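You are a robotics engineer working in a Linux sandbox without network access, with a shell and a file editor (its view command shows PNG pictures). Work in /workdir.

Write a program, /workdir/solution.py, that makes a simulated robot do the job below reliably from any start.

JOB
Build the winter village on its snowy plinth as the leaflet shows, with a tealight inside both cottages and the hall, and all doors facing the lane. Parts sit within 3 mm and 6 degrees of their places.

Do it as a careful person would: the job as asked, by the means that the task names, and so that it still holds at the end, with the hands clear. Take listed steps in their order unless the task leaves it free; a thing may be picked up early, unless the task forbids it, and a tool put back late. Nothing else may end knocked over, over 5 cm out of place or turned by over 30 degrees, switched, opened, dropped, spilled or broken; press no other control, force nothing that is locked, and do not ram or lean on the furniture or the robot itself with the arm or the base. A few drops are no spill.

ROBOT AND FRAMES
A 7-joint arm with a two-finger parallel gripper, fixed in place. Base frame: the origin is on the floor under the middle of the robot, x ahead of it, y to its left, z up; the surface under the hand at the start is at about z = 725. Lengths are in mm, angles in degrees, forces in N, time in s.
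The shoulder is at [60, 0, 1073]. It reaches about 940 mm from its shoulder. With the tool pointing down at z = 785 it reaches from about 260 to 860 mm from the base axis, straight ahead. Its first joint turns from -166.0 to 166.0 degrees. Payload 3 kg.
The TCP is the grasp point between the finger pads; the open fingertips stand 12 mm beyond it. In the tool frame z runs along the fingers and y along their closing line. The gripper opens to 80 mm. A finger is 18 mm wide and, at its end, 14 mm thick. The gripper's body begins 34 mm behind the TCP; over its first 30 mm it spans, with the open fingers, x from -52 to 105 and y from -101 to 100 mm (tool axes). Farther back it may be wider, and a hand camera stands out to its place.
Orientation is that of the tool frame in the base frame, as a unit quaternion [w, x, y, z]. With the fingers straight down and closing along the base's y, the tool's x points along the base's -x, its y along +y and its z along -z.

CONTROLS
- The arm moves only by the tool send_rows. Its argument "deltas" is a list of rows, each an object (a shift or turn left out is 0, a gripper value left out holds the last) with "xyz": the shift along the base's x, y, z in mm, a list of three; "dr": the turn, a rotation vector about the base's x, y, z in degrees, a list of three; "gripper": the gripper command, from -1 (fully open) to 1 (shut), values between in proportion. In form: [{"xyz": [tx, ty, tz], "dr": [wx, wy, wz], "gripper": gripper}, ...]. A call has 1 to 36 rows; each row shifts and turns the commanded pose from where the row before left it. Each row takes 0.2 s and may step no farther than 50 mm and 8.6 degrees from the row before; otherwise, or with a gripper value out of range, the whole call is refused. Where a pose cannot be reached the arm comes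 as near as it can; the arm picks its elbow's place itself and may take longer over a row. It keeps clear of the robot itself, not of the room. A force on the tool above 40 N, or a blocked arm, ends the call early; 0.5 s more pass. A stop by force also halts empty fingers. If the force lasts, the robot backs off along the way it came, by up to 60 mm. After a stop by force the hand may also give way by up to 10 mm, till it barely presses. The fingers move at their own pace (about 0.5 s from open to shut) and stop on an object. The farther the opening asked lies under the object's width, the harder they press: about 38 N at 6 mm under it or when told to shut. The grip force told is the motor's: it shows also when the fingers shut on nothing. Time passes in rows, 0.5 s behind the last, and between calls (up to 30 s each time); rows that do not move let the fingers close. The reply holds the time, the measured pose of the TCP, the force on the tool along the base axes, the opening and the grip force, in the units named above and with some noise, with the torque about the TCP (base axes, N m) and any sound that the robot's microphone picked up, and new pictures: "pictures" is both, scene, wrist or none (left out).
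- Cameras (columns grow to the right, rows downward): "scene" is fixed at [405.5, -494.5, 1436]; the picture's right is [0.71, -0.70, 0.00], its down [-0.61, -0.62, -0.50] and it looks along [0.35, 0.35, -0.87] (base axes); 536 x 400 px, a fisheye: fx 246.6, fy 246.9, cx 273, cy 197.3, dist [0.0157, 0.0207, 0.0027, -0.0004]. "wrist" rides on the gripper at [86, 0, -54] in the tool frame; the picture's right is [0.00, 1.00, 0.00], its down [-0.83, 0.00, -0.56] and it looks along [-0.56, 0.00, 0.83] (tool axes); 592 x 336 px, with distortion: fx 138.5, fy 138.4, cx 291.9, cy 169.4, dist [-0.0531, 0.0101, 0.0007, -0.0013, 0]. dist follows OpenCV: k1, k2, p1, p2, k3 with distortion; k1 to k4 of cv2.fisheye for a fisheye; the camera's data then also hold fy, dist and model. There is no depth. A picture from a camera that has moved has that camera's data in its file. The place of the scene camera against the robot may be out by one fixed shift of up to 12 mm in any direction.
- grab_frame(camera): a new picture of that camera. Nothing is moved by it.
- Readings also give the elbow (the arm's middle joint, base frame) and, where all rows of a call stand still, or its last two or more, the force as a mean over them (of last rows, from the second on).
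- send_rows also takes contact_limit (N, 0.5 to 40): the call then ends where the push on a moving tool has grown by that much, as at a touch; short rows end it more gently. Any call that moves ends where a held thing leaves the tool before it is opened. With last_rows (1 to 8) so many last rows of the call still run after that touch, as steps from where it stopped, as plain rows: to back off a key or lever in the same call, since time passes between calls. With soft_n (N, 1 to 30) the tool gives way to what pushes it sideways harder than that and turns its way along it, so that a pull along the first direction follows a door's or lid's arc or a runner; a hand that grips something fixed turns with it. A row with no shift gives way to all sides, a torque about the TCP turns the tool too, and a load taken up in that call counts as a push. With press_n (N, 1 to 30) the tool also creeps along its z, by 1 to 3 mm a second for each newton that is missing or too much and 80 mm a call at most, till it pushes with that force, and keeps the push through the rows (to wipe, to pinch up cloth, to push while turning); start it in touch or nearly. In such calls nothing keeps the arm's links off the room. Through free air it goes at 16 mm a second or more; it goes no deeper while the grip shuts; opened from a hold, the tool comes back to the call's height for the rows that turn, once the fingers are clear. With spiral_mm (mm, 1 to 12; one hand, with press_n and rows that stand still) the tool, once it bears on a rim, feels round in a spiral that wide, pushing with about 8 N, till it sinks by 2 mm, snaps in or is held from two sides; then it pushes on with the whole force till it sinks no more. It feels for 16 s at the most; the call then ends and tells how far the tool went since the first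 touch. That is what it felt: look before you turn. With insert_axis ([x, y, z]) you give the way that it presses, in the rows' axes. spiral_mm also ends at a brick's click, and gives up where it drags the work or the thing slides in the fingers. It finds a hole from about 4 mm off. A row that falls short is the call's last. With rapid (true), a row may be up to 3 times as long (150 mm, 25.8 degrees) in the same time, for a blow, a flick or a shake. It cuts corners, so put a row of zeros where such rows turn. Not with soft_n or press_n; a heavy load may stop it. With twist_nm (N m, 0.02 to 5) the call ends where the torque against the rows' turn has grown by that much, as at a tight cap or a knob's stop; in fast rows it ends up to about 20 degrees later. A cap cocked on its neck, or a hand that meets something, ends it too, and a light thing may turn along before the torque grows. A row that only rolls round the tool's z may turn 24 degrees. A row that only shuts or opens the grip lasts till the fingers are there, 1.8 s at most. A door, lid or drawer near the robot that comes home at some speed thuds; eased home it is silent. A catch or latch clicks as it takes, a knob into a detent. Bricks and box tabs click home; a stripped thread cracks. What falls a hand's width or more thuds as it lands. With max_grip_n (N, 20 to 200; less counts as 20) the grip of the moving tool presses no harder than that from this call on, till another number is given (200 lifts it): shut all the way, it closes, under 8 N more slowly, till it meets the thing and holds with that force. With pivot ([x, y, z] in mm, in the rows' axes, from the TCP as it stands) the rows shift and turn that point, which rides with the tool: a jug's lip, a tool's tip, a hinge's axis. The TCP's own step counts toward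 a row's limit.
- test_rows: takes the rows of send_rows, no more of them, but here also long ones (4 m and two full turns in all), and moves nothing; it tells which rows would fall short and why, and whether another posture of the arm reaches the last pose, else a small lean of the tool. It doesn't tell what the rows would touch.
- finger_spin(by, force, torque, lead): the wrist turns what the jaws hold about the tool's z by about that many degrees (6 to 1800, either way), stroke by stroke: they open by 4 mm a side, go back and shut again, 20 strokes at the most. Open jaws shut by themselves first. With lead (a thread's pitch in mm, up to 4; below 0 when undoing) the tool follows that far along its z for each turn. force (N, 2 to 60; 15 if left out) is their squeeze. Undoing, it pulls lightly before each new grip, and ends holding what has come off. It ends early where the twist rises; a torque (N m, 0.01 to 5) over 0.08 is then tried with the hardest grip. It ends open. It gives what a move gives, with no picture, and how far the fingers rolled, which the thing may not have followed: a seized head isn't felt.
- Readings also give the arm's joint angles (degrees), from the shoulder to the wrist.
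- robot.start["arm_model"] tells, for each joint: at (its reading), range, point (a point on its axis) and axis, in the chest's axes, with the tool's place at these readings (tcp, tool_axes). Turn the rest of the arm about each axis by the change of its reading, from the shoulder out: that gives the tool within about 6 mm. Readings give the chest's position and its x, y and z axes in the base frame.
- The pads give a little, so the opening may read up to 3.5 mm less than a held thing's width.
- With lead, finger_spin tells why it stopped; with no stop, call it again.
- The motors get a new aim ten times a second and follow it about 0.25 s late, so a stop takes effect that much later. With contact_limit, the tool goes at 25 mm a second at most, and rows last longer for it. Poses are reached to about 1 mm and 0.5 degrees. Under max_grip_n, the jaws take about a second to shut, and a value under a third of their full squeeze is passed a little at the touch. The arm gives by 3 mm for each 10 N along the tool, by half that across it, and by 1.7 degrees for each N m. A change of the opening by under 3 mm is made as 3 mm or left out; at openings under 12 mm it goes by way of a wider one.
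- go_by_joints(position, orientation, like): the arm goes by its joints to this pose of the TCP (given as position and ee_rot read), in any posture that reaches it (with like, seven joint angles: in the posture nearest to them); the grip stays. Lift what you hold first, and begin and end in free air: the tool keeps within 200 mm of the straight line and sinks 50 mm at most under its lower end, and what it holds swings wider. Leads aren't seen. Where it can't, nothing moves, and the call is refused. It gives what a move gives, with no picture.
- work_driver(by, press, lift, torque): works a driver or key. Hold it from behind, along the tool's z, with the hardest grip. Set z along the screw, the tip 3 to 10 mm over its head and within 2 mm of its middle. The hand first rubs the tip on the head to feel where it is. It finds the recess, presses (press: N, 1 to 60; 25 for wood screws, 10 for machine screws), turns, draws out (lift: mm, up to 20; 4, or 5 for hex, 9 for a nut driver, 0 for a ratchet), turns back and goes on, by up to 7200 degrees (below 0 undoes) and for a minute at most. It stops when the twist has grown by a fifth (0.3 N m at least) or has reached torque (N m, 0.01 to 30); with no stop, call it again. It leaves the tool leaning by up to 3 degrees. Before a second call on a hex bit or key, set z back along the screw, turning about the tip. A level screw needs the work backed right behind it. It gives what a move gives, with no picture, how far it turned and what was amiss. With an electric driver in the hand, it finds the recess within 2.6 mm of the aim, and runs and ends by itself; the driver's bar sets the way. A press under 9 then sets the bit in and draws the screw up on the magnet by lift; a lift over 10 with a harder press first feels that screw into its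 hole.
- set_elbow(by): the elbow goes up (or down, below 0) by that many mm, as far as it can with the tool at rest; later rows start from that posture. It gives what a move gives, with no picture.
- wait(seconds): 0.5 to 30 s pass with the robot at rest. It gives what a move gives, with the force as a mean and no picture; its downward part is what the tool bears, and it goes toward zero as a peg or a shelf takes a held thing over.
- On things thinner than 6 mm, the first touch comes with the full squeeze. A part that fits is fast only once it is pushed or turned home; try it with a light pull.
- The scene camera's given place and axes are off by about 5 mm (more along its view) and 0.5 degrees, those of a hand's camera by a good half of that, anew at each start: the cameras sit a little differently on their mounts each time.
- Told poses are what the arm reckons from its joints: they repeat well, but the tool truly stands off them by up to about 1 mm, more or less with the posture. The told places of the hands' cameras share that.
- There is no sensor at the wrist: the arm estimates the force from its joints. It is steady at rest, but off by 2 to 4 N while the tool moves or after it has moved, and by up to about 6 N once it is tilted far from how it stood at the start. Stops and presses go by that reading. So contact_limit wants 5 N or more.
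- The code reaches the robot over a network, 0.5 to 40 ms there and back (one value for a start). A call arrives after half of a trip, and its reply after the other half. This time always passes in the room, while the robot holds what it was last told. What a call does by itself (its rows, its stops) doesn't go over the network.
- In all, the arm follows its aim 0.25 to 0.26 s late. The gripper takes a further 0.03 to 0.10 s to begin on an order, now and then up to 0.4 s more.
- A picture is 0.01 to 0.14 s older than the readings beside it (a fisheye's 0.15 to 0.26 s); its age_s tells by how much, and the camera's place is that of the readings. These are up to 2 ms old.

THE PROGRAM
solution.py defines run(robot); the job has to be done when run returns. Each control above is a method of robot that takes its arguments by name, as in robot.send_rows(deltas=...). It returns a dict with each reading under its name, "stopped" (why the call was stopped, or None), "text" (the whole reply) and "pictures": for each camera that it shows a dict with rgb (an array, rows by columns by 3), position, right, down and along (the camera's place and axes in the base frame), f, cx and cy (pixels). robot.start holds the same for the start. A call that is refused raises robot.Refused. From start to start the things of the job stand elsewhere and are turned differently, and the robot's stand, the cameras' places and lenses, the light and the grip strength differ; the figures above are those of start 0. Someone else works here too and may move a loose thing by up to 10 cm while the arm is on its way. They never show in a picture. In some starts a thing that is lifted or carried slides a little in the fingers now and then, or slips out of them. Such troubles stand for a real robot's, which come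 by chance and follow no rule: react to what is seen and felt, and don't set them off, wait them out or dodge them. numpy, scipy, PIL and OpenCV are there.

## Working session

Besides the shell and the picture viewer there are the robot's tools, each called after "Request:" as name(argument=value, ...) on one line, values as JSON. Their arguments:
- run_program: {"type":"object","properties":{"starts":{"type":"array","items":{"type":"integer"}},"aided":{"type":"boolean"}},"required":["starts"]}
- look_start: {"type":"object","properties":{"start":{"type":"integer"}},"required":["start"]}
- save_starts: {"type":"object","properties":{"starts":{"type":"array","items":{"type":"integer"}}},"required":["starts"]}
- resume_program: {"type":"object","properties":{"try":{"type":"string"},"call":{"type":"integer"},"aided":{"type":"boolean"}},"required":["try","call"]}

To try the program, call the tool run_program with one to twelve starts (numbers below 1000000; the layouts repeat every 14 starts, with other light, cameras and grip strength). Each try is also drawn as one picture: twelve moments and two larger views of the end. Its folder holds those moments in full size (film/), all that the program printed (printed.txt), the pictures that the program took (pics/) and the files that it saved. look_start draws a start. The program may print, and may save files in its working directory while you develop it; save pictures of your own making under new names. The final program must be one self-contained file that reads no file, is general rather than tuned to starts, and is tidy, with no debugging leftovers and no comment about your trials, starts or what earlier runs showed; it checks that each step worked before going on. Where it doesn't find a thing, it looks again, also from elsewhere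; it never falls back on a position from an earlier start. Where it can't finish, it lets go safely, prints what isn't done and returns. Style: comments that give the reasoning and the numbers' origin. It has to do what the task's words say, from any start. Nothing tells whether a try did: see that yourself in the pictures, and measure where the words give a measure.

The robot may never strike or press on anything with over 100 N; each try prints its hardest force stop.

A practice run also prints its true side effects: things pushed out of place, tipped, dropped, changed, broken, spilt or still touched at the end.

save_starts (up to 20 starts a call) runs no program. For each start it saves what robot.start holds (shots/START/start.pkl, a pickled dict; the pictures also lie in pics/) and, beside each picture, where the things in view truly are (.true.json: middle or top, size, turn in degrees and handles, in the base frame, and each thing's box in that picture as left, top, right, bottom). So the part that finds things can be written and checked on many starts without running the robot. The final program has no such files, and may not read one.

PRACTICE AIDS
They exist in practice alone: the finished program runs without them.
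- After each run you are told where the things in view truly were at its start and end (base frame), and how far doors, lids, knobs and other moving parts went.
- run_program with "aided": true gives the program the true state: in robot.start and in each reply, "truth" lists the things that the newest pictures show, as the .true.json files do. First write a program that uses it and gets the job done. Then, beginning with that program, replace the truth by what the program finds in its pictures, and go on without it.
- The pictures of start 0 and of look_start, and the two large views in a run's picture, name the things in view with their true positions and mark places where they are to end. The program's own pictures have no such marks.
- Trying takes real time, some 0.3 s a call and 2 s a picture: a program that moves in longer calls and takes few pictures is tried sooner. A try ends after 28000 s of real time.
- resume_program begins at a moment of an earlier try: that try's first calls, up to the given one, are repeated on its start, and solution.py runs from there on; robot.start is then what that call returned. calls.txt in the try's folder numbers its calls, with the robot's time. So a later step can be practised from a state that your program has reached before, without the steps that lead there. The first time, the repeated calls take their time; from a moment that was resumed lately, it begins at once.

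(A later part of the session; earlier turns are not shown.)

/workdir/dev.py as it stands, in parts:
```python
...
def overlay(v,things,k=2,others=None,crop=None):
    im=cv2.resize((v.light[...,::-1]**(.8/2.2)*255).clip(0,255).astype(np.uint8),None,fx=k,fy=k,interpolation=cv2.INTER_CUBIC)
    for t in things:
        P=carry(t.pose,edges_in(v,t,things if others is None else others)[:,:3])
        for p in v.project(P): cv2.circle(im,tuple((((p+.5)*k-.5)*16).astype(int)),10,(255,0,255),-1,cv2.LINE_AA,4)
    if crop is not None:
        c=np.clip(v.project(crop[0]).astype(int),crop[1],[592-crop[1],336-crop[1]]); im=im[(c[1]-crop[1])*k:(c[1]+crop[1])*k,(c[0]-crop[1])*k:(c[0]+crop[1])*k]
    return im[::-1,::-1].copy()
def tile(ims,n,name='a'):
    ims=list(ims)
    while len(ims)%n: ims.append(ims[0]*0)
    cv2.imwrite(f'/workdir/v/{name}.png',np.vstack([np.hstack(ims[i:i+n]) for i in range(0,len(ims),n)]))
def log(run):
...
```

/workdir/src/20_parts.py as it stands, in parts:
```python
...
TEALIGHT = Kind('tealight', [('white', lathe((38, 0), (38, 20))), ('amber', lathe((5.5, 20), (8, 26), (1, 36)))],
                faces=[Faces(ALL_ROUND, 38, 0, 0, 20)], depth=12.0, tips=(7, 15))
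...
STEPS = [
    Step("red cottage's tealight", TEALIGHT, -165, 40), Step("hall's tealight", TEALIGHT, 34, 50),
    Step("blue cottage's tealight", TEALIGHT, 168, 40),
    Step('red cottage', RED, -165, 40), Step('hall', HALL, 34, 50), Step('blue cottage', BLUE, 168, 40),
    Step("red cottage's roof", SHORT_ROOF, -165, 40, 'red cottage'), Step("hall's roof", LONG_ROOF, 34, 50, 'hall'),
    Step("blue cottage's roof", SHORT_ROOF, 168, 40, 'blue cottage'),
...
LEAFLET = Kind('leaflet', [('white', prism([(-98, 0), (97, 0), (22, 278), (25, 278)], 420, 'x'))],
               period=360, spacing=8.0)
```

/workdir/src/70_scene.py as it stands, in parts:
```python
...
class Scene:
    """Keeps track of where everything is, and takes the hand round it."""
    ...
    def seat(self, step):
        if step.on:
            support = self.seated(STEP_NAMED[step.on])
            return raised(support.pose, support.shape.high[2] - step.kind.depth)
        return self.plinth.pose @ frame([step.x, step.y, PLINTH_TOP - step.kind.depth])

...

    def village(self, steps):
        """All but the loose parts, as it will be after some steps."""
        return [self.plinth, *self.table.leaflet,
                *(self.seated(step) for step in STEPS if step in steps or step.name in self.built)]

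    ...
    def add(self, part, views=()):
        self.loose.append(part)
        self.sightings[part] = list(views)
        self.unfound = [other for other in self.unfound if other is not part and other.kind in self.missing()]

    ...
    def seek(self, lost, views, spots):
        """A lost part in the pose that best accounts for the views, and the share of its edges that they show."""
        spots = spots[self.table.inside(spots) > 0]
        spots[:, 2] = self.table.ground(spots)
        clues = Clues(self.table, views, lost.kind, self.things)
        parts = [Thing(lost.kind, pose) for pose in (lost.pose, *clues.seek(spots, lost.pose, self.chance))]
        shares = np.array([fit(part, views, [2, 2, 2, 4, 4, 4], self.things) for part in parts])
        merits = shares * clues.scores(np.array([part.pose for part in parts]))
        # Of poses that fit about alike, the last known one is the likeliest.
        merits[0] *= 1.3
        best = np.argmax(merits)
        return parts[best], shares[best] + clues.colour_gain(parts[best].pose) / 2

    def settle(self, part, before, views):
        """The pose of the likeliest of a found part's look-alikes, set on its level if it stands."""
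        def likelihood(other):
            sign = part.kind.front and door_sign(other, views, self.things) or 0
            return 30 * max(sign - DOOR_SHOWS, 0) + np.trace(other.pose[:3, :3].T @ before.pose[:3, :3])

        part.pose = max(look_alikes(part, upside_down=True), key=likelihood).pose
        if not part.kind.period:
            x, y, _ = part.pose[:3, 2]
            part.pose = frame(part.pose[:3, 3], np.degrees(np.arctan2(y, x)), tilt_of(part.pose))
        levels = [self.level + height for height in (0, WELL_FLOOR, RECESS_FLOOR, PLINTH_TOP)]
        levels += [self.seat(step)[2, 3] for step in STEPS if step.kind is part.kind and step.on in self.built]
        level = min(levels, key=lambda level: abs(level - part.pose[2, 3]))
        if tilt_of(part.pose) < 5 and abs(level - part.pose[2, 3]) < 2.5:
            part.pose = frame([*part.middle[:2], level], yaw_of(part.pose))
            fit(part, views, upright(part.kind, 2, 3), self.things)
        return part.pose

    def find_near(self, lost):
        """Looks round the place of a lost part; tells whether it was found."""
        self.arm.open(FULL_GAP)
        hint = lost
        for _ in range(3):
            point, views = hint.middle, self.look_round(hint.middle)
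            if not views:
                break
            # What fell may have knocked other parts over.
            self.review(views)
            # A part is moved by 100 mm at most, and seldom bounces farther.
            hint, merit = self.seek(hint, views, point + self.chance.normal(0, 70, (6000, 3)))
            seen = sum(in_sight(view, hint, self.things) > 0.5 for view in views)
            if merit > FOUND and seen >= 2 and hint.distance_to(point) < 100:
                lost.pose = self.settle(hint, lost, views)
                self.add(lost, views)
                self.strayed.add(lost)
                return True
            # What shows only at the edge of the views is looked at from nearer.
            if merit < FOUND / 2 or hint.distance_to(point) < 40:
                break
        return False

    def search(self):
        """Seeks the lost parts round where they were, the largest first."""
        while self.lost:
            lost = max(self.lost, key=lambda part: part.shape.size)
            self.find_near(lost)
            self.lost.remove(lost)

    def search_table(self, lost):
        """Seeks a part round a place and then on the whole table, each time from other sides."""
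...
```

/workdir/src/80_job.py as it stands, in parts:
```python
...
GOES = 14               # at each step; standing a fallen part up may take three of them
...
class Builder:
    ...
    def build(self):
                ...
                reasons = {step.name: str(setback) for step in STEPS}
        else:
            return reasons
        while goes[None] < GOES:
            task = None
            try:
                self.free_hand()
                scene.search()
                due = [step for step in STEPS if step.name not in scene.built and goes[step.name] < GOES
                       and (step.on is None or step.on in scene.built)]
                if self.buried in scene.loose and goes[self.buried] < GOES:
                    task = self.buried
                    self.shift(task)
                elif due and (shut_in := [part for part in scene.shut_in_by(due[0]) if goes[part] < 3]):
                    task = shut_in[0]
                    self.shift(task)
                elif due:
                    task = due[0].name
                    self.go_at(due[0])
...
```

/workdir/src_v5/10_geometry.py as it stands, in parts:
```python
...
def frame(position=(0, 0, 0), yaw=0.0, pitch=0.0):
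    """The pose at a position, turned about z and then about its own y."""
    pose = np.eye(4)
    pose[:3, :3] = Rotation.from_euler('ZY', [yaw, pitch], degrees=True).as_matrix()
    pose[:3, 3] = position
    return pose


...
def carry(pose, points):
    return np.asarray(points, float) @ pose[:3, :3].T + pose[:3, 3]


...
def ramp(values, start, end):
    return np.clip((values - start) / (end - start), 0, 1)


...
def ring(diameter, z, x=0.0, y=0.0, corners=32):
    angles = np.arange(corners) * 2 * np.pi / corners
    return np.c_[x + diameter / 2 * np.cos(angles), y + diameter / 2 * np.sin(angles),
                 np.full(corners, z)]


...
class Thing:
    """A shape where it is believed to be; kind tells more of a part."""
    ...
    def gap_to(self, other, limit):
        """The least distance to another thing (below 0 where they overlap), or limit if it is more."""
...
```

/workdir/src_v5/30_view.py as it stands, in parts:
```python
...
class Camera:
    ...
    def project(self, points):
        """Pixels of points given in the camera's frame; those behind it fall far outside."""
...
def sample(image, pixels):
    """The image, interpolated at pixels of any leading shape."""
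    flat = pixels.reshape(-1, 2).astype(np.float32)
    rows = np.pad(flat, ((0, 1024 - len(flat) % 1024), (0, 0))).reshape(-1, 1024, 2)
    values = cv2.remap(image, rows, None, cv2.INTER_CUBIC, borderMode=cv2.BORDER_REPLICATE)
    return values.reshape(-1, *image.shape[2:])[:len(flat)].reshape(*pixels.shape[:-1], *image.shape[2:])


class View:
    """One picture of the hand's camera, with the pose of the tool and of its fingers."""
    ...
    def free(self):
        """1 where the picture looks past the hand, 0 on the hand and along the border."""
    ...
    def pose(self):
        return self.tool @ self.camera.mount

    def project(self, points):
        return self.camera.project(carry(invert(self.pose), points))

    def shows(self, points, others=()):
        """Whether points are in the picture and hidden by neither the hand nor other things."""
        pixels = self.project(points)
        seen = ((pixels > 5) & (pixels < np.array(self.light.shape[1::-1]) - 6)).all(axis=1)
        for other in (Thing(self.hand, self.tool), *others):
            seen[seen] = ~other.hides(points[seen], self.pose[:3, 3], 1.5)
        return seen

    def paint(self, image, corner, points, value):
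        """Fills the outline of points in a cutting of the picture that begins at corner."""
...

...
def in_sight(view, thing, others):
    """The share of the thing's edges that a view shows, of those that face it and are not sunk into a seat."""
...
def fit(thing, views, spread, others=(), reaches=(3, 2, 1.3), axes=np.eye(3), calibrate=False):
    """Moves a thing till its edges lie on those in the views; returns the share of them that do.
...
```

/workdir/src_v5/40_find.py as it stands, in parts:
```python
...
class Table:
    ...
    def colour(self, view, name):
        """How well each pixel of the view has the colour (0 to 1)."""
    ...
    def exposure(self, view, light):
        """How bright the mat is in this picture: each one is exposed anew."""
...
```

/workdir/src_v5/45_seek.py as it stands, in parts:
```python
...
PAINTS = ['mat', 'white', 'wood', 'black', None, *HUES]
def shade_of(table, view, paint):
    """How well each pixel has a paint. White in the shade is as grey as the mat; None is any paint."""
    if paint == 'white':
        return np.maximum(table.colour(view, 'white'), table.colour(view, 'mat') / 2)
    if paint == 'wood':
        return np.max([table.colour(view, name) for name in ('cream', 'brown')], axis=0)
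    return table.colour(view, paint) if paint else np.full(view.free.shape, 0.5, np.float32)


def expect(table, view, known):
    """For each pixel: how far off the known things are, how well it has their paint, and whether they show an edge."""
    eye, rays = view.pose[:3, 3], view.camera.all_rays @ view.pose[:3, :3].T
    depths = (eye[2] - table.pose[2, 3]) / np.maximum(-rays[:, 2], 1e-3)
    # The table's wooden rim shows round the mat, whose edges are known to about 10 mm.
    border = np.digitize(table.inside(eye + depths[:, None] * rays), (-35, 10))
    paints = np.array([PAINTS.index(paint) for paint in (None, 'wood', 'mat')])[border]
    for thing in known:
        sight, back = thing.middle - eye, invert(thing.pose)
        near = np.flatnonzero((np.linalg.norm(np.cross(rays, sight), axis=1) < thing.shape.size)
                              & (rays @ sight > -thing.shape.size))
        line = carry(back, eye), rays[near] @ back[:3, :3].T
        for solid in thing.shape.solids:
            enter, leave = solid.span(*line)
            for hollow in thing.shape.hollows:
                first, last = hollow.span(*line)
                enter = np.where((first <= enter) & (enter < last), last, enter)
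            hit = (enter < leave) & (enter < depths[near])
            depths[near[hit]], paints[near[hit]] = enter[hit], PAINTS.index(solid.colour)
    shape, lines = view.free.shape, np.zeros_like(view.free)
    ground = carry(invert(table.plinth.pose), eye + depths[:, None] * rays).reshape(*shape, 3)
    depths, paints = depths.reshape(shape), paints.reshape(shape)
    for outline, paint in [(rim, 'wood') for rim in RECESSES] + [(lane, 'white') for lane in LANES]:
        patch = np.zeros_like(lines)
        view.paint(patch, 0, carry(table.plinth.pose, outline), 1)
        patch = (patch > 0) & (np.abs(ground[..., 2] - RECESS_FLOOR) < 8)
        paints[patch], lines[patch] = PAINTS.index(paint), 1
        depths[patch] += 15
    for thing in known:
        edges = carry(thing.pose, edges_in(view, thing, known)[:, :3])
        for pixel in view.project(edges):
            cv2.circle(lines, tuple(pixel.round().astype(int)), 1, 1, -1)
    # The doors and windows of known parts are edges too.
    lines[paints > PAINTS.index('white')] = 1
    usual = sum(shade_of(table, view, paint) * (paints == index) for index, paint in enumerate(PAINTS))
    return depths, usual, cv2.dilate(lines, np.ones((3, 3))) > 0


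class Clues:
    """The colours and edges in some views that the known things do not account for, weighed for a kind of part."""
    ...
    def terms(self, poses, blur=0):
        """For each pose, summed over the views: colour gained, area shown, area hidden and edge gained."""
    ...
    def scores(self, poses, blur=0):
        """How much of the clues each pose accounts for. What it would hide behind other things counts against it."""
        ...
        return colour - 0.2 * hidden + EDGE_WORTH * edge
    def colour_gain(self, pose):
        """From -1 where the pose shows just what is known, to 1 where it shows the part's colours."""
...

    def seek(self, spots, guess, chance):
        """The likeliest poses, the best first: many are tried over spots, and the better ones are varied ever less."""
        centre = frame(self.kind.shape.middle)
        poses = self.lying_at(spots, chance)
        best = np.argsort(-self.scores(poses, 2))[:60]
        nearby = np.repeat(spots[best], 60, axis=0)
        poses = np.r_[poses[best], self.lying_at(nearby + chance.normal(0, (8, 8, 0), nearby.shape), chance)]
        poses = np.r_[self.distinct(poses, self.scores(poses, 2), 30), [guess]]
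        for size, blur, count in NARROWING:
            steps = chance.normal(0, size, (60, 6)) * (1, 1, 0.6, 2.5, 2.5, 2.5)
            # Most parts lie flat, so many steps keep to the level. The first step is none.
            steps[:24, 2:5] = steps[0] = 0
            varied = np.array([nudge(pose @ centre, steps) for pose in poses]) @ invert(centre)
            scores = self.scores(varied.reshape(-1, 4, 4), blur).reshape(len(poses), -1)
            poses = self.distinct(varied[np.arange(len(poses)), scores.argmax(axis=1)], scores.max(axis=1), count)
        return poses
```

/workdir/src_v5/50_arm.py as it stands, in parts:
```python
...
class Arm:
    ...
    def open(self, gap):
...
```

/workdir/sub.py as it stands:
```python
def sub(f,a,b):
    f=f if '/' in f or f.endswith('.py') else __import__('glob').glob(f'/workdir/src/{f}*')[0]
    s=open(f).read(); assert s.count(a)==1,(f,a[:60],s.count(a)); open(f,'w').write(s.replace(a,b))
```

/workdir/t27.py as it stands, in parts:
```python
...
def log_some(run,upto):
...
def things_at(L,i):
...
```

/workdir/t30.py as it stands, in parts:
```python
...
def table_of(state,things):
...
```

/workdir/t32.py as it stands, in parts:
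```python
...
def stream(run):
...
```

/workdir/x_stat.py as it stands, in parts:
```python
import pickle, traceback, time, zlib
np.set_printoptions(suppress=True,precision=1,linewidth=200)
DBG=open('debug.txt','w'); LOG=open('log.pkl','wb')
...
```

```bash
cd /workdir && sed -n 1,22p runs/034_start63/debug.txt | cut -c1-190; python ev.py 034_start63 590 1200 | cut -c1-1500; python - <<'E'
exec(open('t40.py').read())
st,L,cam=log_some('034_start63',135)
for i in (55,69,72,76,82,96,111,126):
    if L[i][2]['pictures']: print(i,[(t['centre'],t['tilt']) for t in L[i][2]['truth'] if 'tealight' in t['name']])
T=things_at(L,82); print(carry(T[0].pose,[[s.x,s.y,10+18] for s in STEPS[:3]]))
tile([pic(L,cam,i,1,marks=False) for i in range(66,112) if L[i][2]['pictures']][:12],3)
E
```

```text
survey 18 level 724.09 mount [-0.42, -2.82, 2.74, -0.19, 0.06, -0.24] plinth err [-0.6 -0.9 -0.9] yaw 0.5 tilt 0/0
 pick tealight call 60 t 127.3 merit 0.34 lean 0 h 19 gap 37.1 of 38 err [ 0.3 -0.8 -1. ] yaw 0.0 tilt 0/0
   [ 65 go_by_joints t 137.6 the held thing left the tool; the commanded pose is now the measured o [] [394.1, 402.6, 780.6] [-0.9, -1.0, 1.0] 1.3 ]
SETBACK it slipped in the fingers call 65 t 137.6 [394.1, 402.6, 780.6] 1.3
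  LOST tealight [393.9 402.8 779.3] call 65 t 137.6 err [-0.1 -0.2 26.3] yaw 0.0 tilt 0/0
  SOUGHT tealight call 82 t 161.6 4 [625.3 450.1 737.8] merit 0.78 err [80.3 32.1 -5.2] yaw 0.0 tilt 128/0
  SOUGHT tealight call 96 t 193.1 4 [391.4 403.5 757.3] merit 0.79 err [-2.6  0.5  4.3] yaw 0.0 tilt 39/0
  SOUGHT tealight call 111 t 224.6 4 [625.6 457.3 746.9] merit 0.8 err [80.6 39.3  3.9] yaw 0.0 tilt 89/0
 pick tealight call 122 t 255.7 merit 0.34 lean 0 h 19 gap 36.8 of 38 err [-0.3 -0.1 -1.1] yaw 0.0 tilt 0/0
SETBACK the hand met something call 127 t 267.5 [393.5, 403.1, 789.8] 36.8
  FOUND tealight [239.7 630.8 742.1] call 133 t 283.9 err [ 0.7 -0.2 -0.9] yaw 0.0 tilt 0/0
  LOST tealight [239.7 630.8 742.1] call 133 t 283.9 err [ 0.7 -0.2 -0.9] yaw 0.0 tilt 0/0
 ASIDE call 133 t 283.9 [239.7 630.8 724.1] tilt 0
  SOUGHT tealight call 149 t 306.1 4 [239.2 630.6 741.7] merit 1.11 err [ 0.2 -0.4 -1.3] yaw 0.0 tilt 1/0
  FOUND tealight [239.2 630.6 742.1] call 149 t 306.1 err [ 0.2 -0.4 -0.9] yaw 0.0 tilt 0/0
 pick tealight call 160 t 335.1 merit 0.33 lean 0 h 19 gap 36.8 of 38 err [ 0.5 -0.5 -0.8] yaw 0.0 tilt 0/0
SETBACK the hand met something call 166 t 348.9 [394.6, 403.3, 788.9] 36.8
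  FOUND tealight [261.  623.9 742.1] call 172 t 365.8 err [ 0.  -0.1 -0.9] yaw 0.0 tilt 0/0
  LOST tealight [261.  623.9 742.1] call 172 t 365.8 err [ 0.  -0.1 -0.9] yaw 0.0 tilt 0/0
 ASIDE call 172 t 365.8 [261.  623.9 724.1] tilt 0
  SOUGHT tealight call 190 t 389.9 4 [260.7 623.3 741.5] merit 1.12 err [-0.3 -0.7 -1.5] yaw 0.0 tilt 0/0
  FOUND tealight [260.6 623.2 742.1] call 190 t 389.9 err [-0.4 -0.8 -0.9] yaw 0.0 tilt 0/0
== 034_start63 17 | last:  INSPECTED call 1188 t 2247.6 17
seek tealight@597 m1.09 e1 t0/0; aside@660 t0; aside@677 t0; !it slipped in the fingers@987; lost fir@987 e167 t0/94; seek fir@1006 m0.46 e6 t128/101; seek fir@1021 m0.83 e1 t101/101; aside@1038 t101; seek fir@1056 m1.01 e1 t101/101; slid fir@1072 9.2 e13 t17/12; aside@1075 t17; seek fir@1092 m1.08 e1 t0/0
82 [([394.0, 403.0, 753.0], 0), ([737.0, 124.0, 743.0], 0), ([545.0, 418.0, 743.0], 0)]
96 [([394.0, 403.0, 753.0], 0), ([737.0, 124.0, 743.0], 0), ([545.0, 418.0, 743.0], 0)]
111 [([394.0, 403.0, 753.0], 0), ([737.0, 124.0, 743.0], 0), ([545.0, 418.0, 743.0], 0)]
[[393.89 402.37 752.11]
 [542.75 269.94 752.09]
 [631.26 168.83 752.07]]
```

View /workdir/v/a.png

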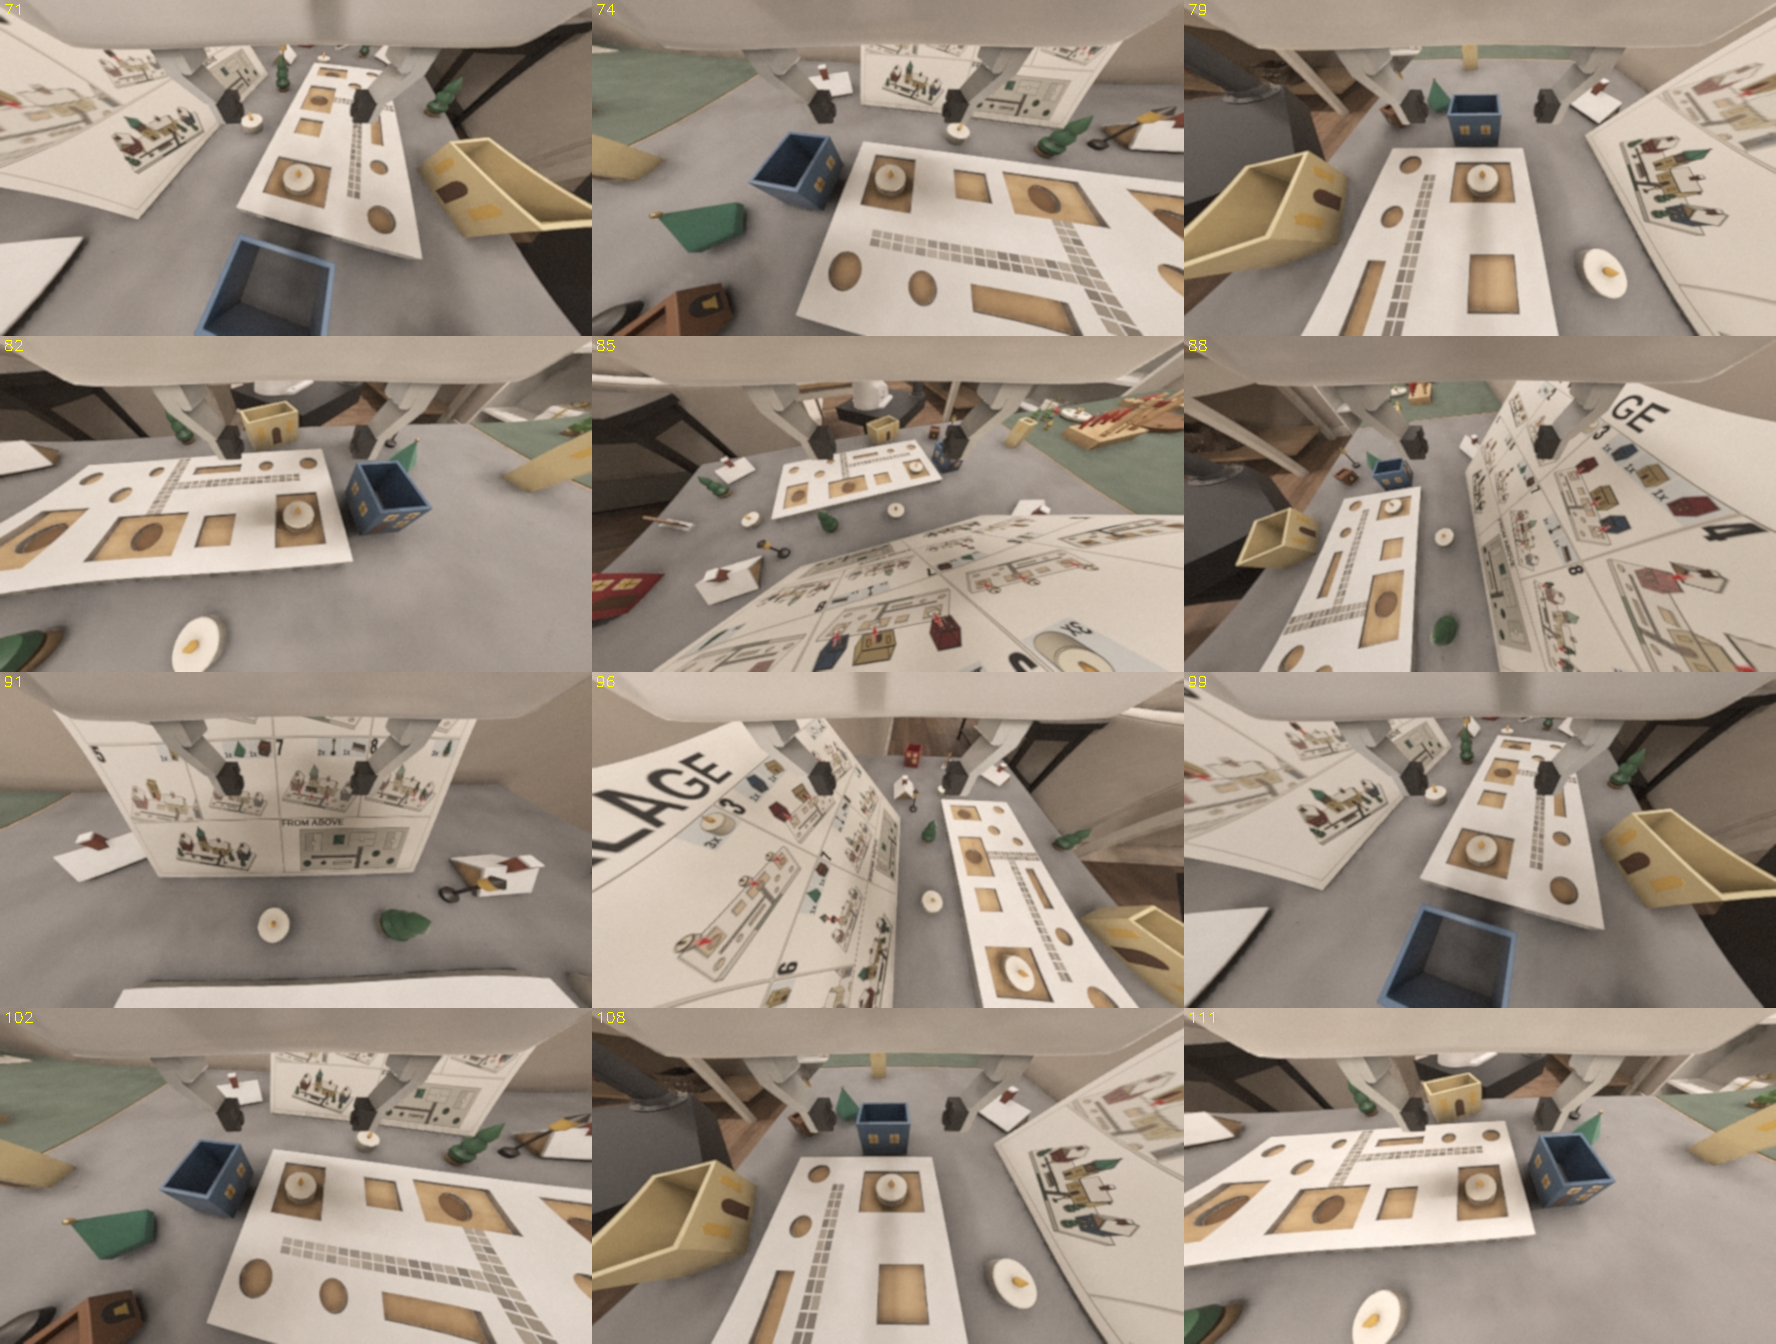

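```bash
cd /workdir && cat > t60.py <<'E'
exec(open('t40.py').read())
st,L,cam=log_some('034_start63',112)
I=[71,74,79,82]; V=[View(cam,L[i][2]) for i in I]; T=things_at(L,82); tb=table_of(L[82][1]['state'],T)
C=Clues(tb,V,TEALIGHT,T); seat=T[0].pose@frame([-165,40,10])
sc=Scene(None); sc.table=tb; sc.plinth=T[0]; sc.loose=T[2:]
lost=Thing(TEALIGHT,L[82][1]['state']['lost'][0][1])
h,m=sc.seek(lost,V,lost.middle+sc.chance.normal(0,70,(6000,3)))
for p in (seat,h.pose):
    t=Thing(TEALIGHT,p); e=fit(t,V,[2,2,2,4,4,4],T); print(t.middle,round(e,2),C.terms(t.pose[None]).T.round(),C.scores(t.pose[None]),C.colour_gain(t.pose),[round(in_sight(v,t,T),2) for v in V],'leaflet gap',t.gap_to(T[1],50))
ims=[]
for v,(d,g,c) in zip(V,C.maps):
    im=overlay(v,[T[1],h],1,others=[]); ims+=[im,np.uint8(np.dstack([g[...,2]*127+128]*3))]
tile(ims,2)
E
python t60.py; sed -n 1,135p src/40_find.py
```

```text
[393.86 402.66 751.7 ] 0.83 [[-780. 4570.    0.   -0.]] [-780.25] -0.17072159319585492 [np.float64(1.0), np.float64(1.0), np.float64(1.0), np.float64(1.0)] leaflet gap 50
[561.79 514.4  753.26] 0.52 [[  35. 2576.  191.   94.]] [561.56] 0.013432022112939904 [np.float64(1.0), np.float64(1.0), np.float64(1.0), np.float64(0.0)] leaflet gap -19.470943697747742


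# ------------------------------------------------------------------------------ finding things

# Hue and its spread in the plane of log(red / green) and log(blue / green), measured against grey.
HUES = {'red': (0, 12), 'brown': (-33, 20), 'cream': (-72, 14), 'amber': (-70, 20),
        'green': (-137, 13), 'teal': (-161, 10), 'blue': (132, 25)}
SNOW_TO_MAT = 3.2       # how much brighter the plinth is than the grey mat
LEAST_MERIT = 0.15      # a part's colours and outline agree by more than this; a chance likeness does not
SHARP_RANGE = 600.0     # from farther away a small part covers too few pixels to tell


def grid(pose, width, depth, cell):
    """Rows of points that cover a rectangle round the pose's origin."""
    x, y = np.meshgrid(np.arange(-width / 2, width / 2 + 1, cell), np.arange(-depth / 2, depth / 2 + 1, cell))
    return carry(pose, np.stack([x, y, 0 * x], -1))


def mosaic(views, images, points, others=()):
    """The mean of the views' images at a grid of points; near views count more."""
    flat = points.reshape(-1, 3)
    total, weight = np.zeros(len(flat)), np.full(len(flat), 0.02)
    for view, image in zip(views, images):
        trust = ramp(np.linalg.norm(flat - view.pose[:3, 3], axis=1), SHARP_RANGE + 150, 200) ** 2
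        near = np.flatnonzero(trust)
        pixels = view.project(flat[near])
        seen = sample(view.free, pixels) > 0
        for other in others:
            seen &= ~other.hides(flat[near], view.pose[:3, 3], 3)
        total[near[seen]] += trust[near[seen]] * sample(image, pixels[seen])
        weight[near[seen]] += trust[near[seen]]
    return (total / weight).reshape(points.shape[:2]).astype(np.float32)


def match_plans(layers, points, yaws):
    """How well plans fit their mosaics at each point of the grid, and at which of the yaws.

    A layer is a mosaic with a plan: outlines painted over one another, each with 1 where the
    mosaic should be high, -1 where it should be low, or 0.
    """
    across = points[0, 1] - points[0, 0]
    cell, turn = np.linalg.norm(across), np.degrees(np.arctan2(across[1], across[0]))
    matches = np.zeros((len(yaws), *points.shape[:2]), np.float32)
    for match, yaw in zip(matches, yaws):
        for flat, plan in layers:
            half = int(np.linalg.norm(plan[0][0], axis=1).max() / cell) + 1
            shades = np.zeros((2 * half + 1, 2 * half + 1), np.float32)
            for outline, shade in plan:
                corners = carry(frame(yaw=yaw - turn), outline)[:, :2] / cell + half
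                cv2.fillConvexPoly(shades, (corners * 16).round().astype(np.int32), shade, shift=4)
            shades /= np.where(shades > 0, (shades > 0).sum(), (shades < 0).sum())
            match += cv2.filter2D(flat, -1, shades, borderType=cv2.BORDER_CONSTANT)
    return matches.max(axis=0), np.array(yaws)[matches.argmax(axis=0)]


def best_places(layers, points, yaws, count=1):
    match, yaw = match_plans(layers, points, yaws)
    peaks = np.flatnonzero((match == cv2.dilate(match, np.ones((7, 7)))) & (match >= 0.4 * match.max()))
    peaks = peaks[np.argsort(-match.flat[peaks])][:count]
    return [frame(points.reshape(-1, 3)[peak], yaw.flat[peak]) for peak in peaks]


def widened(outline, by):
    """A round or rectangular outline, moved outwards by so much."""
    half = np.abs(outline[:, :2]).max(axis=0)
    return outline * (*((half + by).clip(0) / half), 0)


def find_plinth(views, height):
    """Seeks a bright slab with dark recesses, which needs no knowledge of the light."""
    points = grid(frame([450, 100, height + PLINTH_TOP]), 1500, 1700, 5)
    blues = [np.log(view.light[..., 2] + 0.02) for view in views]
    flat = mosaic(views, [blue - cv2.blur(blue, (61, 61)) for blue in blues], points)
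    plan = [(rectangle(490, 250, 0), -1), (rectangle(440, 200, 0), 1)] + [(rim, -1) for rim in RECESSES]
    return raised(best_places([(flat, plan)], points, range(0, 360, 3))[0], -PLINTH_TOP)


class Table:
    """The grey mat with the kit on it. Its y points away from the robot, at the wall behind it."""

    def __init__(self, plinth, views, shoulder):
        self.plinth, self.leaflet = plinth, []
        away = np.sign(plinth.pose[:2, 1] @ (plinth.pose[:2, 3] - shoulder[:2]))
        self.pose, self.size = frame(plinth.pose[:3, 3], yaw_of(plinth.pose) + 90 - 90 * away), (900, 400)
        # The light's colour is the same in all pictures, and the snow shows it.
        snow = np.median(np.vstack([self.snow_in(view) for view in views]), axis=0)
        self.cast = snow / snow[1]

    def snow_in(self, view):
        points = raised(self.plinth.pose, PLINTH_TOP)
        points = grid(points, 420, 180, 15).reshape(-1, 3)
        return sample(view.light, view.project(points[view.shows(points)]))

    def colour(self, view, name):
        """How well each pixel of the view has the colour (0 to 1)."""
        if view.colours is None:
            light = view.light / self.cast
            light = np.log(light / self.exposure(view, light) + 0.02)
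            red, blue, shade = light[..., 0] - light[..., 1], light[..., 2] - light[..., 1], light.mean(axis=2)
            strength, hue = np.hypot(red, blue), np.degrees(np.arctan2(blue, red))
            found = {paint: ramp(strength, 0.12, 0.3) * np.exp(-0.25 * (wrap(hue - middle) / spread) ** 4)
                     for paint, (middle, spread) in HUES.items()}
            found['amber'] *= ramp(shade, -1.2, -0.6)
            found['white'] = ramp(strength, 0.3, 0.18) * ramp(shade, 0.25, 0.6)
            found['black'] = ramp(strength, 0.4, 0.25) * ramp(shade, -0.5, -1.1)
            found['mat'] = ramp(strength, 0.18, 0.1) * ramp(np.abs(shade + 0.2), 0.9, 0.7)
            view.colours = {paint: (255 * image).astype(np.uint8) for paint, image in found.items()}
        return view.colours[name] / np.float32(255)

    def exposure(self, view, light):
        """How bright the mat is in this picture: each one is exposed anew."""
        points = grid(self.pose, *self.size, 20).reshape(-1, 3)
        points = points[np.linalg.norm(points - view.pose[:3, 3], axis=1) < SHARP_RANGE]
        spots = sample(light, view.project(points[view.shows(points, [self.plinth, *self.leaflet])])).clip(1e-3)
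        grey = spots[np.ptp(np.log(spots), axis=1) < 0.15]
        if len(grey) >= 20:
            return np.median(grey)
        snow = self.snow_in(view)
        return np.median(snow[:, 1]) / SNOW_TO_MAT if len(snow) >= 20 else np.median(light)

    def measure(self, views):
        """Finds the rectangle that holds the most mat and the least else."""
        cell = 10.0
        points = grid(self.pose, 1800, 1200, cell)
        mat = mosaic(views, [self.colour(view, 'mat') for view in views], points, self.leaflet)
        for thing in (self.plinth, *self.leaflet):
            mat[thing.shape.distance(carry(invert(thing.pose), points) + (0, 0, 1)) < 10] = 1
        best, middle = (-np.inf,), np.array(mat.shape[::-1]) // 2
        for turn in np.arange(-15, 15.1, 0.5):
            turned = cv2.warpAffine(mat, cv2.getRotationMatrix2D(middle.astype(float), turn, 1), mat.shape[::-1]) - 0.45
            spans = [slice(at - 10, at + 10) for at in middle]
            for axis in (0, 1) * 2:
                gains = turned[spans[1]].sum(axis=0) if axis == 0 else turned[:, spans[0]].sum(axis=1)
                sums, at = np.r_[0, gains.cumsum()], middle[axis]
                spans[axis] = slice(sums[:at].argmin(), at + sums[at:].argmax())
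```

View /workdir/v/a.png

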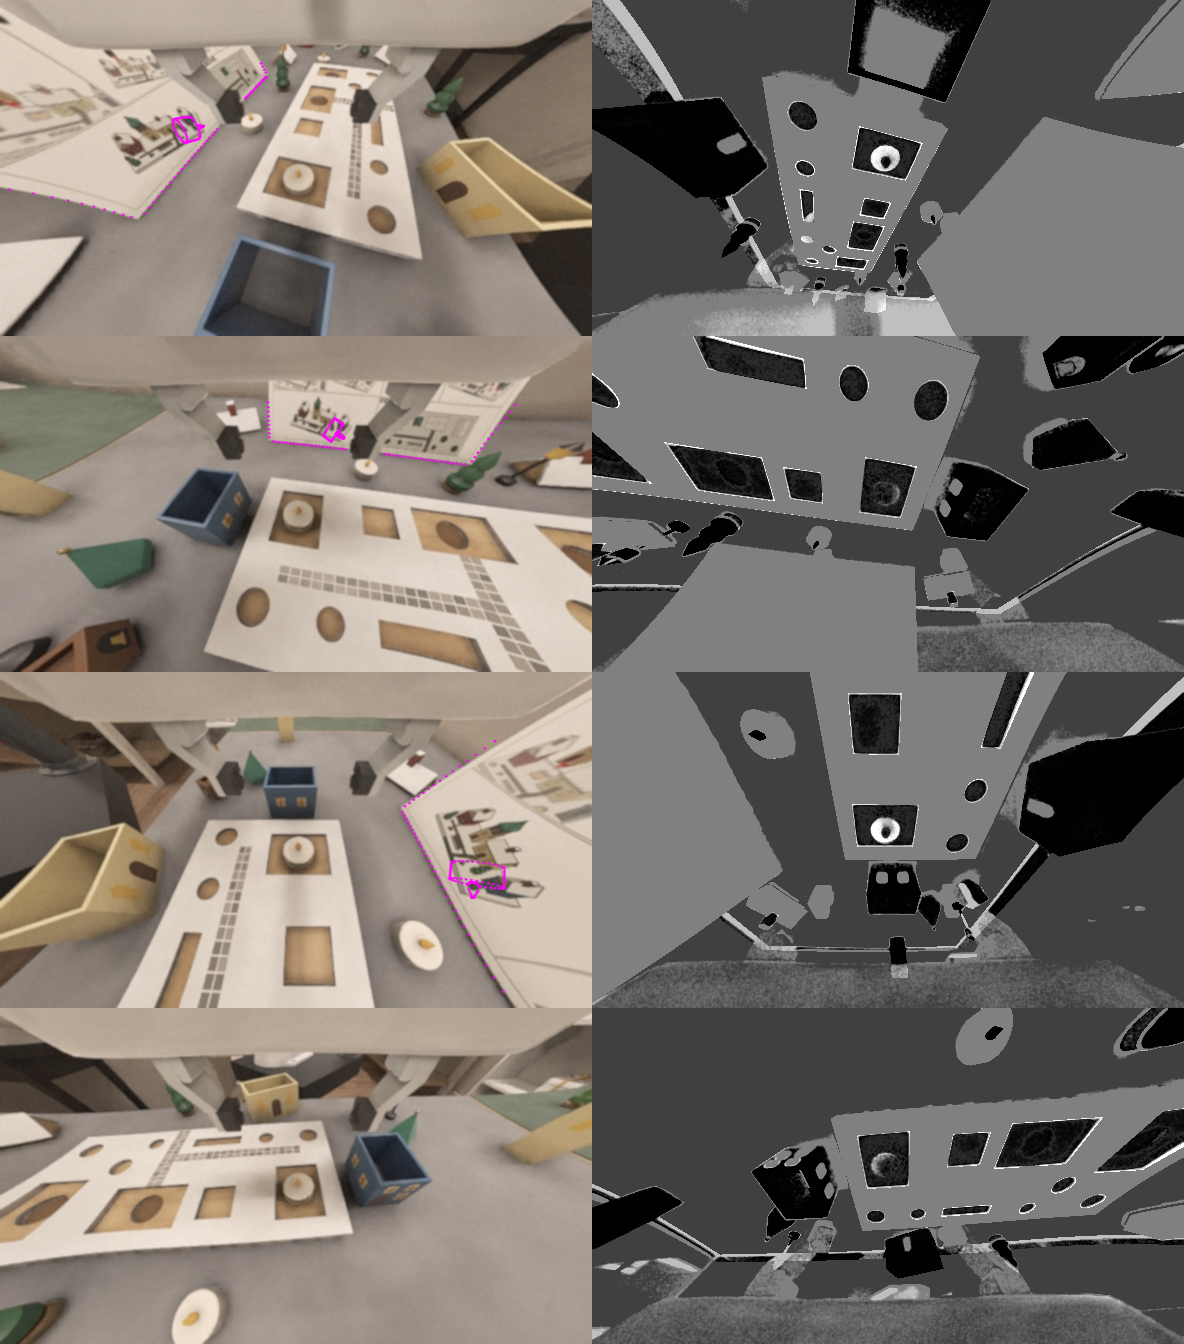

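```bash
cd /workdir && cat > t61.py <<'E'
exec(open('t40.py').read())
def feats(tb,v,pts):
    light=v.light/tb.cast; light=np.log(light/tb.exposure(v,light)+0.02); l=sample(light.astype(np.float32),v.project(pts))
    r,b=l[:,0]-l[:,1],l[:,2]-l[:,1]; return np.c_[np.hypot(r,b),np.degrees(np.arctan2(b,r)),l.mean(1)]
for run in A2[1:]:
    A=collections.defaultdict(list)
    for i,(n,k,r),cam in stream(run):
        if i>200: break
        s=k['state']
        if not s or s['hold'] or i<50: continue
        v=View(cam,r); T=[Thing(KINDS[n_],p) for n_,p in s['things']]; tb=table_of(s,T)
        if run=='034_start63': T.append(Thing(TEALIGHT,T[0].pose@frame([-165,40,10])))
        for t in T:
            if t.kind is TEALIGHT and t.pose[2,3]>730 and np.linalg.norm(t.middle-v.pose[:3,3])<260:
                O=[o for o in T if o is not t]
                for nm,pts in (('top',ring(28,20,corners=12)),('floor',ring(50,5,corners=12))):
                    p=carry(t.pose,pts); p=p[v.shows(p,O+([t] if nm=='floor' else []))]
                    if len(p)>3: A[nm].append(np.median(feats(tb,v,p),axis=0))
    print(run,*(f'{k} n{len(a)} strength {np.percentile(np.array(a)[:,0],[0,50,100]).round(2)} hue {np.median(np.array(a)[:,1]):.0f} shade {np.percentile(np.array(a)[:,2],[0,50,100]).round(2)} |' for k,a in A.items()))
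E
sed -i 's/precision=1/precision=2/' dev.py; python t61.py 034_start{52,62,63,64,65,66,67,71} 031_start{55,56,57,58,59,60,61} | cut -c1-220
```

```text
034_start52 top n12 strength [0.08 0.17 0.67] hue -66 shade [-0.92  0.7   1.  ] |
034_start62 top n4 strength [0.11 0.14 0.18] hue -67 shade [0.55 0.88 1.02] |
034_start63 top n9 strength [0.12 0.17 0.25] hue -61 shade [0.25 0.66 0.88] |
034_start64 top n4 strength [0.13 0.16 0.22] hue -64 shade [0.47 0.61 0.9 ] |
034_start65 top n5 strength [0.1  0.12 0.15] hue -68 shade [0.53 0.81 0.99] |
034_start66 top n5 strength [0.09 0.18 0.27] hue -70 shade [0.37 0.73 1.04] |
034_start67 top n7 strength [0.05 0.11 0.18] hue -74 shade [0.7  1.29 1.41] |
034_start71 top n15 strength [0.04 0.1  0.2 ] hue -68 shade [0.51 1.04 1.76] |
031_start55 top n5 strength [0.08 0.11 0.21] hue -69 shade [0.51 0.83 1.08] |
031_start56 top n6 strength [0.13 0.16 0.21] hue -57 shade [0.53 0.76 0.96] |
031_start57 top n10 strength [0.04 0.09 0.15] hue -56 shade [0.64 1.04 1.46] |
031_start58 top n10 strength [0.07 0.09 0.24] hue -67 shade [0.36 1.2  1.45] |
031_start59 top n3 strength [0.13 0.17 0.18] hue -60 shade [0.52 0.68 0.7 ] |
031_start60 top n9 strength [0.07 0.09 0.21] hue -66 shade [0.46 1.08 1.53] |
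031_start61 top n3 strength [0.12 0.14 0.2 ] hue -66 shade [0.42 0.9  0.95] |
```

```bash
cd /workdir && sed -i "s/p=p\[v.shows(p,O+(\[t\] if nm=='floor' else \[\]))\]/p=p[v.shows(p,O[1:]+([t] if nm=='floor' else []))]/; s/ring(50,5,corners=12)/ring(47,5,corners=12)/" t61.py && python t61.py 034_start{52,62,63,64,65,66,67,71} 031_start{55,56,57,58} | cut -d'|' -f2 | cut -c1-220
```

```text
 floor n15 strength [0.6  0.76 0.8 ] hue -54 shade [-1.68 -1.16 -0.19] 
 floor n5 strength [0.73 0.74 0.76] hue -55 shade [-1.66 -1.21 -0.56] 
 floor n9 strength [0.76 0.8  0.85] hue -54 shade [-2.07 -1.52 -1.14] 
 floor n4 strength [0.75 0.77 0.79] hue -54 shade [-1.91 -1.56 -1.24] 
 floor n7 strength [0.64 0.73 0.78] hue -54 shade [-1.78 -1.66 -1.11] 
 floor n7 strength [0.61 0.73 0.76] hue -56 shade [-1.87 -1.31 -0.63] 
 floor n7 strength [0.7  0.75 0.78] hue -56 shade [-1.56 -0.97 -0.31] 
 floor n16 strength [0.31 0.75 0.79] hue -55 shade [-1.78 -0.93  1.18] 
 floor n8 strength [0.7  0.75 0.8 ] hue -56 shade [-2.11 -1.06  0.06] 
 floor n6 strength [0.65 0.72 0.78] hue -51 shade [-1.58 -1.4  -1.15] 
 floor n11 strength [0.18 0.74 0.76] hue -53 shade [-1.57 -0.98  0.86] 
 floor n10 strength [0.63 0.76 0.79] hue -55 shade [-1.82 -0.88  0.3 ] 
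```

```bash
cd /workdir && python - <<'E'
from sub import sub
sub('40','''            found['black'] =''','''            # Whites in the shade take on a tint of up to 0.3, and bare wood has over 0.6.
            found['pale'] = ramp(strength, 0.4, 0.28) * ramp(shade, -1.1, -0.9)
            found['wood'] = ramp(strength, 0.3, 0.5) * ramp(np.abs(hue + 50), 45, 30)
            found['black'] =''')
sub('45','''    """How well each pixel has a paint. White in the shade is as grey as the mat; None is any paint."""
    if paint == 'white':
        return np.maximum(table.colour(view, 'white'), table.colour(view, 'mat') / 2)
    if paint == 'wood':
        return np.max([table.colour(view, name) for name in ('cream', 'brown')], axis=0)
''','''    """How well each pixel has a paint. White in the shade is only as pale as the mat; None is any paint."""
    if paint == 'white':
        return np.maximum(table.colour(view, 'white'), table.colour(view, 'pale') / 2)
''')
sub('45','''    for thing in known:
        sight, back =''','''    plain = np.ones(len(rays), bool)
    for thing in known:
        sight, back =''')
sub('45','''            depths[near[hit]], paints[near[hit]] = enter[hit], PAINTS.index(solid.colour)
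    shape, lines = view.free.shape, np.zeros_like(view.free)
''','''            depths[near[hit]], paints[near[hit]] = enter[hit], PAINTS.index(solid.colour)
            # Doors, windows and the leaflet's print make edges too.
            plain[near[hit]] = solid.colour == 'white' and thing.kind is not LEAFLET
    shape = view.free.shape
    lines = np.uint8(~plain | (paints == PAINTS.index('wood'))).reshape(shape)
''')
sub('45','''    # The doors and windows of known parts are edges too.
    lines[paints > PAINTS.index('white')] = 1
''','')
sub('45','''    def seek(self, spots, guess, chance):''','''    def seek(self, spots, guesses, chance):''')
sub('45','''30), [guess]]''','''30), guesses]''')
sub('70','''        parts = [Thing(lost.kind, pose) for pose in (lost.pose, *clues.seek(spots, lost.pose, self.chance))]
''','''        guesses = [lost.pose] + [self.seat(step) for step in self.open_steps() if step.kind is lost.kind]
        parts = [Thing(lost.kind, pose) for pose in (*guesses, *clues.seek(spots, guesses, self.chance))]
''')
sub('70','''        # Of poses that fit about alike, the last known one is the likeliest.
        merits[0] *= 1.3
''','''        # Of poses that fit about alike, the last known one or a seat is the likeliest.
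        merits[:len(guesses)] *= 1.3
''')
sub('70','''    def village(self, steps):''','''    def open_steps(self):
        """The steps that are not done and have something to stand on."""
        return [step for step in STEPS if step.name not in self.built and (step.on is None or step.on in self.built)]

    def village(self, steps):''')
sub('70','''        levels += [self.seat(step)[2, 3] for step in STEPS if step.kind is part.kind and step.on in self.built]
''','''        levels += [self.seat(step)[2, 3] for step in self.open_steps() if step.kind is part.kind]
''')
sub('80','''                due = [step for step in STEPS if step.name not in scene.built and goes[step.name] < GOES
                       and (step.on is None or step.on in scene.built)]
''','''                due = [step for step in scene.open_steps() if goes[step.name] < GOES]
''')
sub('70','''        """Seeks the lost parts round where they were, the largest first."""
        while self.lost:
            lost = max(self.lost, key=lambda part: part.shape.size)
            self.find_near(lost)
''','''        """Seeks the lost parts, the largest first."""
        while self.lost:
            lost = max(self.lost, key=lambda part: part.shape.size)
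            if not self.find_near(lost):
                self.search_table(lost)
''')
sub('70','''                self.strayed.add(lost)
''','''                self.strayed.add(lost)
                self.sweeps.pop(lost.kind, None)
''')
E
grep -n "PAINTS" src/*.py | head; sed -i 's/g\[...,2\]/g[...,2]/' t60.py; python t60.py; ls t4[0-9].py t3[0-9].py; grep -l "\.seek(" t*.py
```

```text
src/45_seek.py:10:PAINTS = ['mat', 'white', 'wood', 'black', None, *HUES]
src/45_seek.py:26:    paints = np.array([PAINTS.index(paint) for paint in (None, 'wood', 'mat')])[border]
src/45_seek.py:39:            depths[near[hit]], paints[near[hit]] = enter[hit], PAINTS.index(solid.colour)
src/45_seek.py:43:    lines = np.uint8(~plain | (paints == PAINTS.index('wood'))).reshape(shape)
src/45_seek.py:50:        paints[patch], lines[patch] = PAINTS.index(paint), 1
src/45_seek.py:56:    usual = sum(shade_of(table, view, paint) * (paints == index) for index, paint in enumerate(PAINTS))
[393.86 402.66 751.7 ] 0.83 [[1287. 4570.    0.   -0.]] [1286.68] 0.2815299435591717 [np.float64(1.0), np.float64(1.0), np.float64(1.0), np.float64(1.0)] leaflet gap 50
[393.86 402.66 751.67] 0.84 [[1308. 4570.    0.   -0.]] [1308.48] 0.286292788107149 [np.float64(1.0), np.float64(1.0), np.float64(1.0), np.float64(1.0)] leaflet gap 50
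t30.py
t31.py
t32.py
t33.py
t34.py
t35.py
t36.py
t37.py
t38.py
t39.py
t40.py
t41.py
t42.py
t43.py
t44.py
t45.py
t46.py
t47.py
t48.py
t49.py
t30.py
t52.py
t60.py
```

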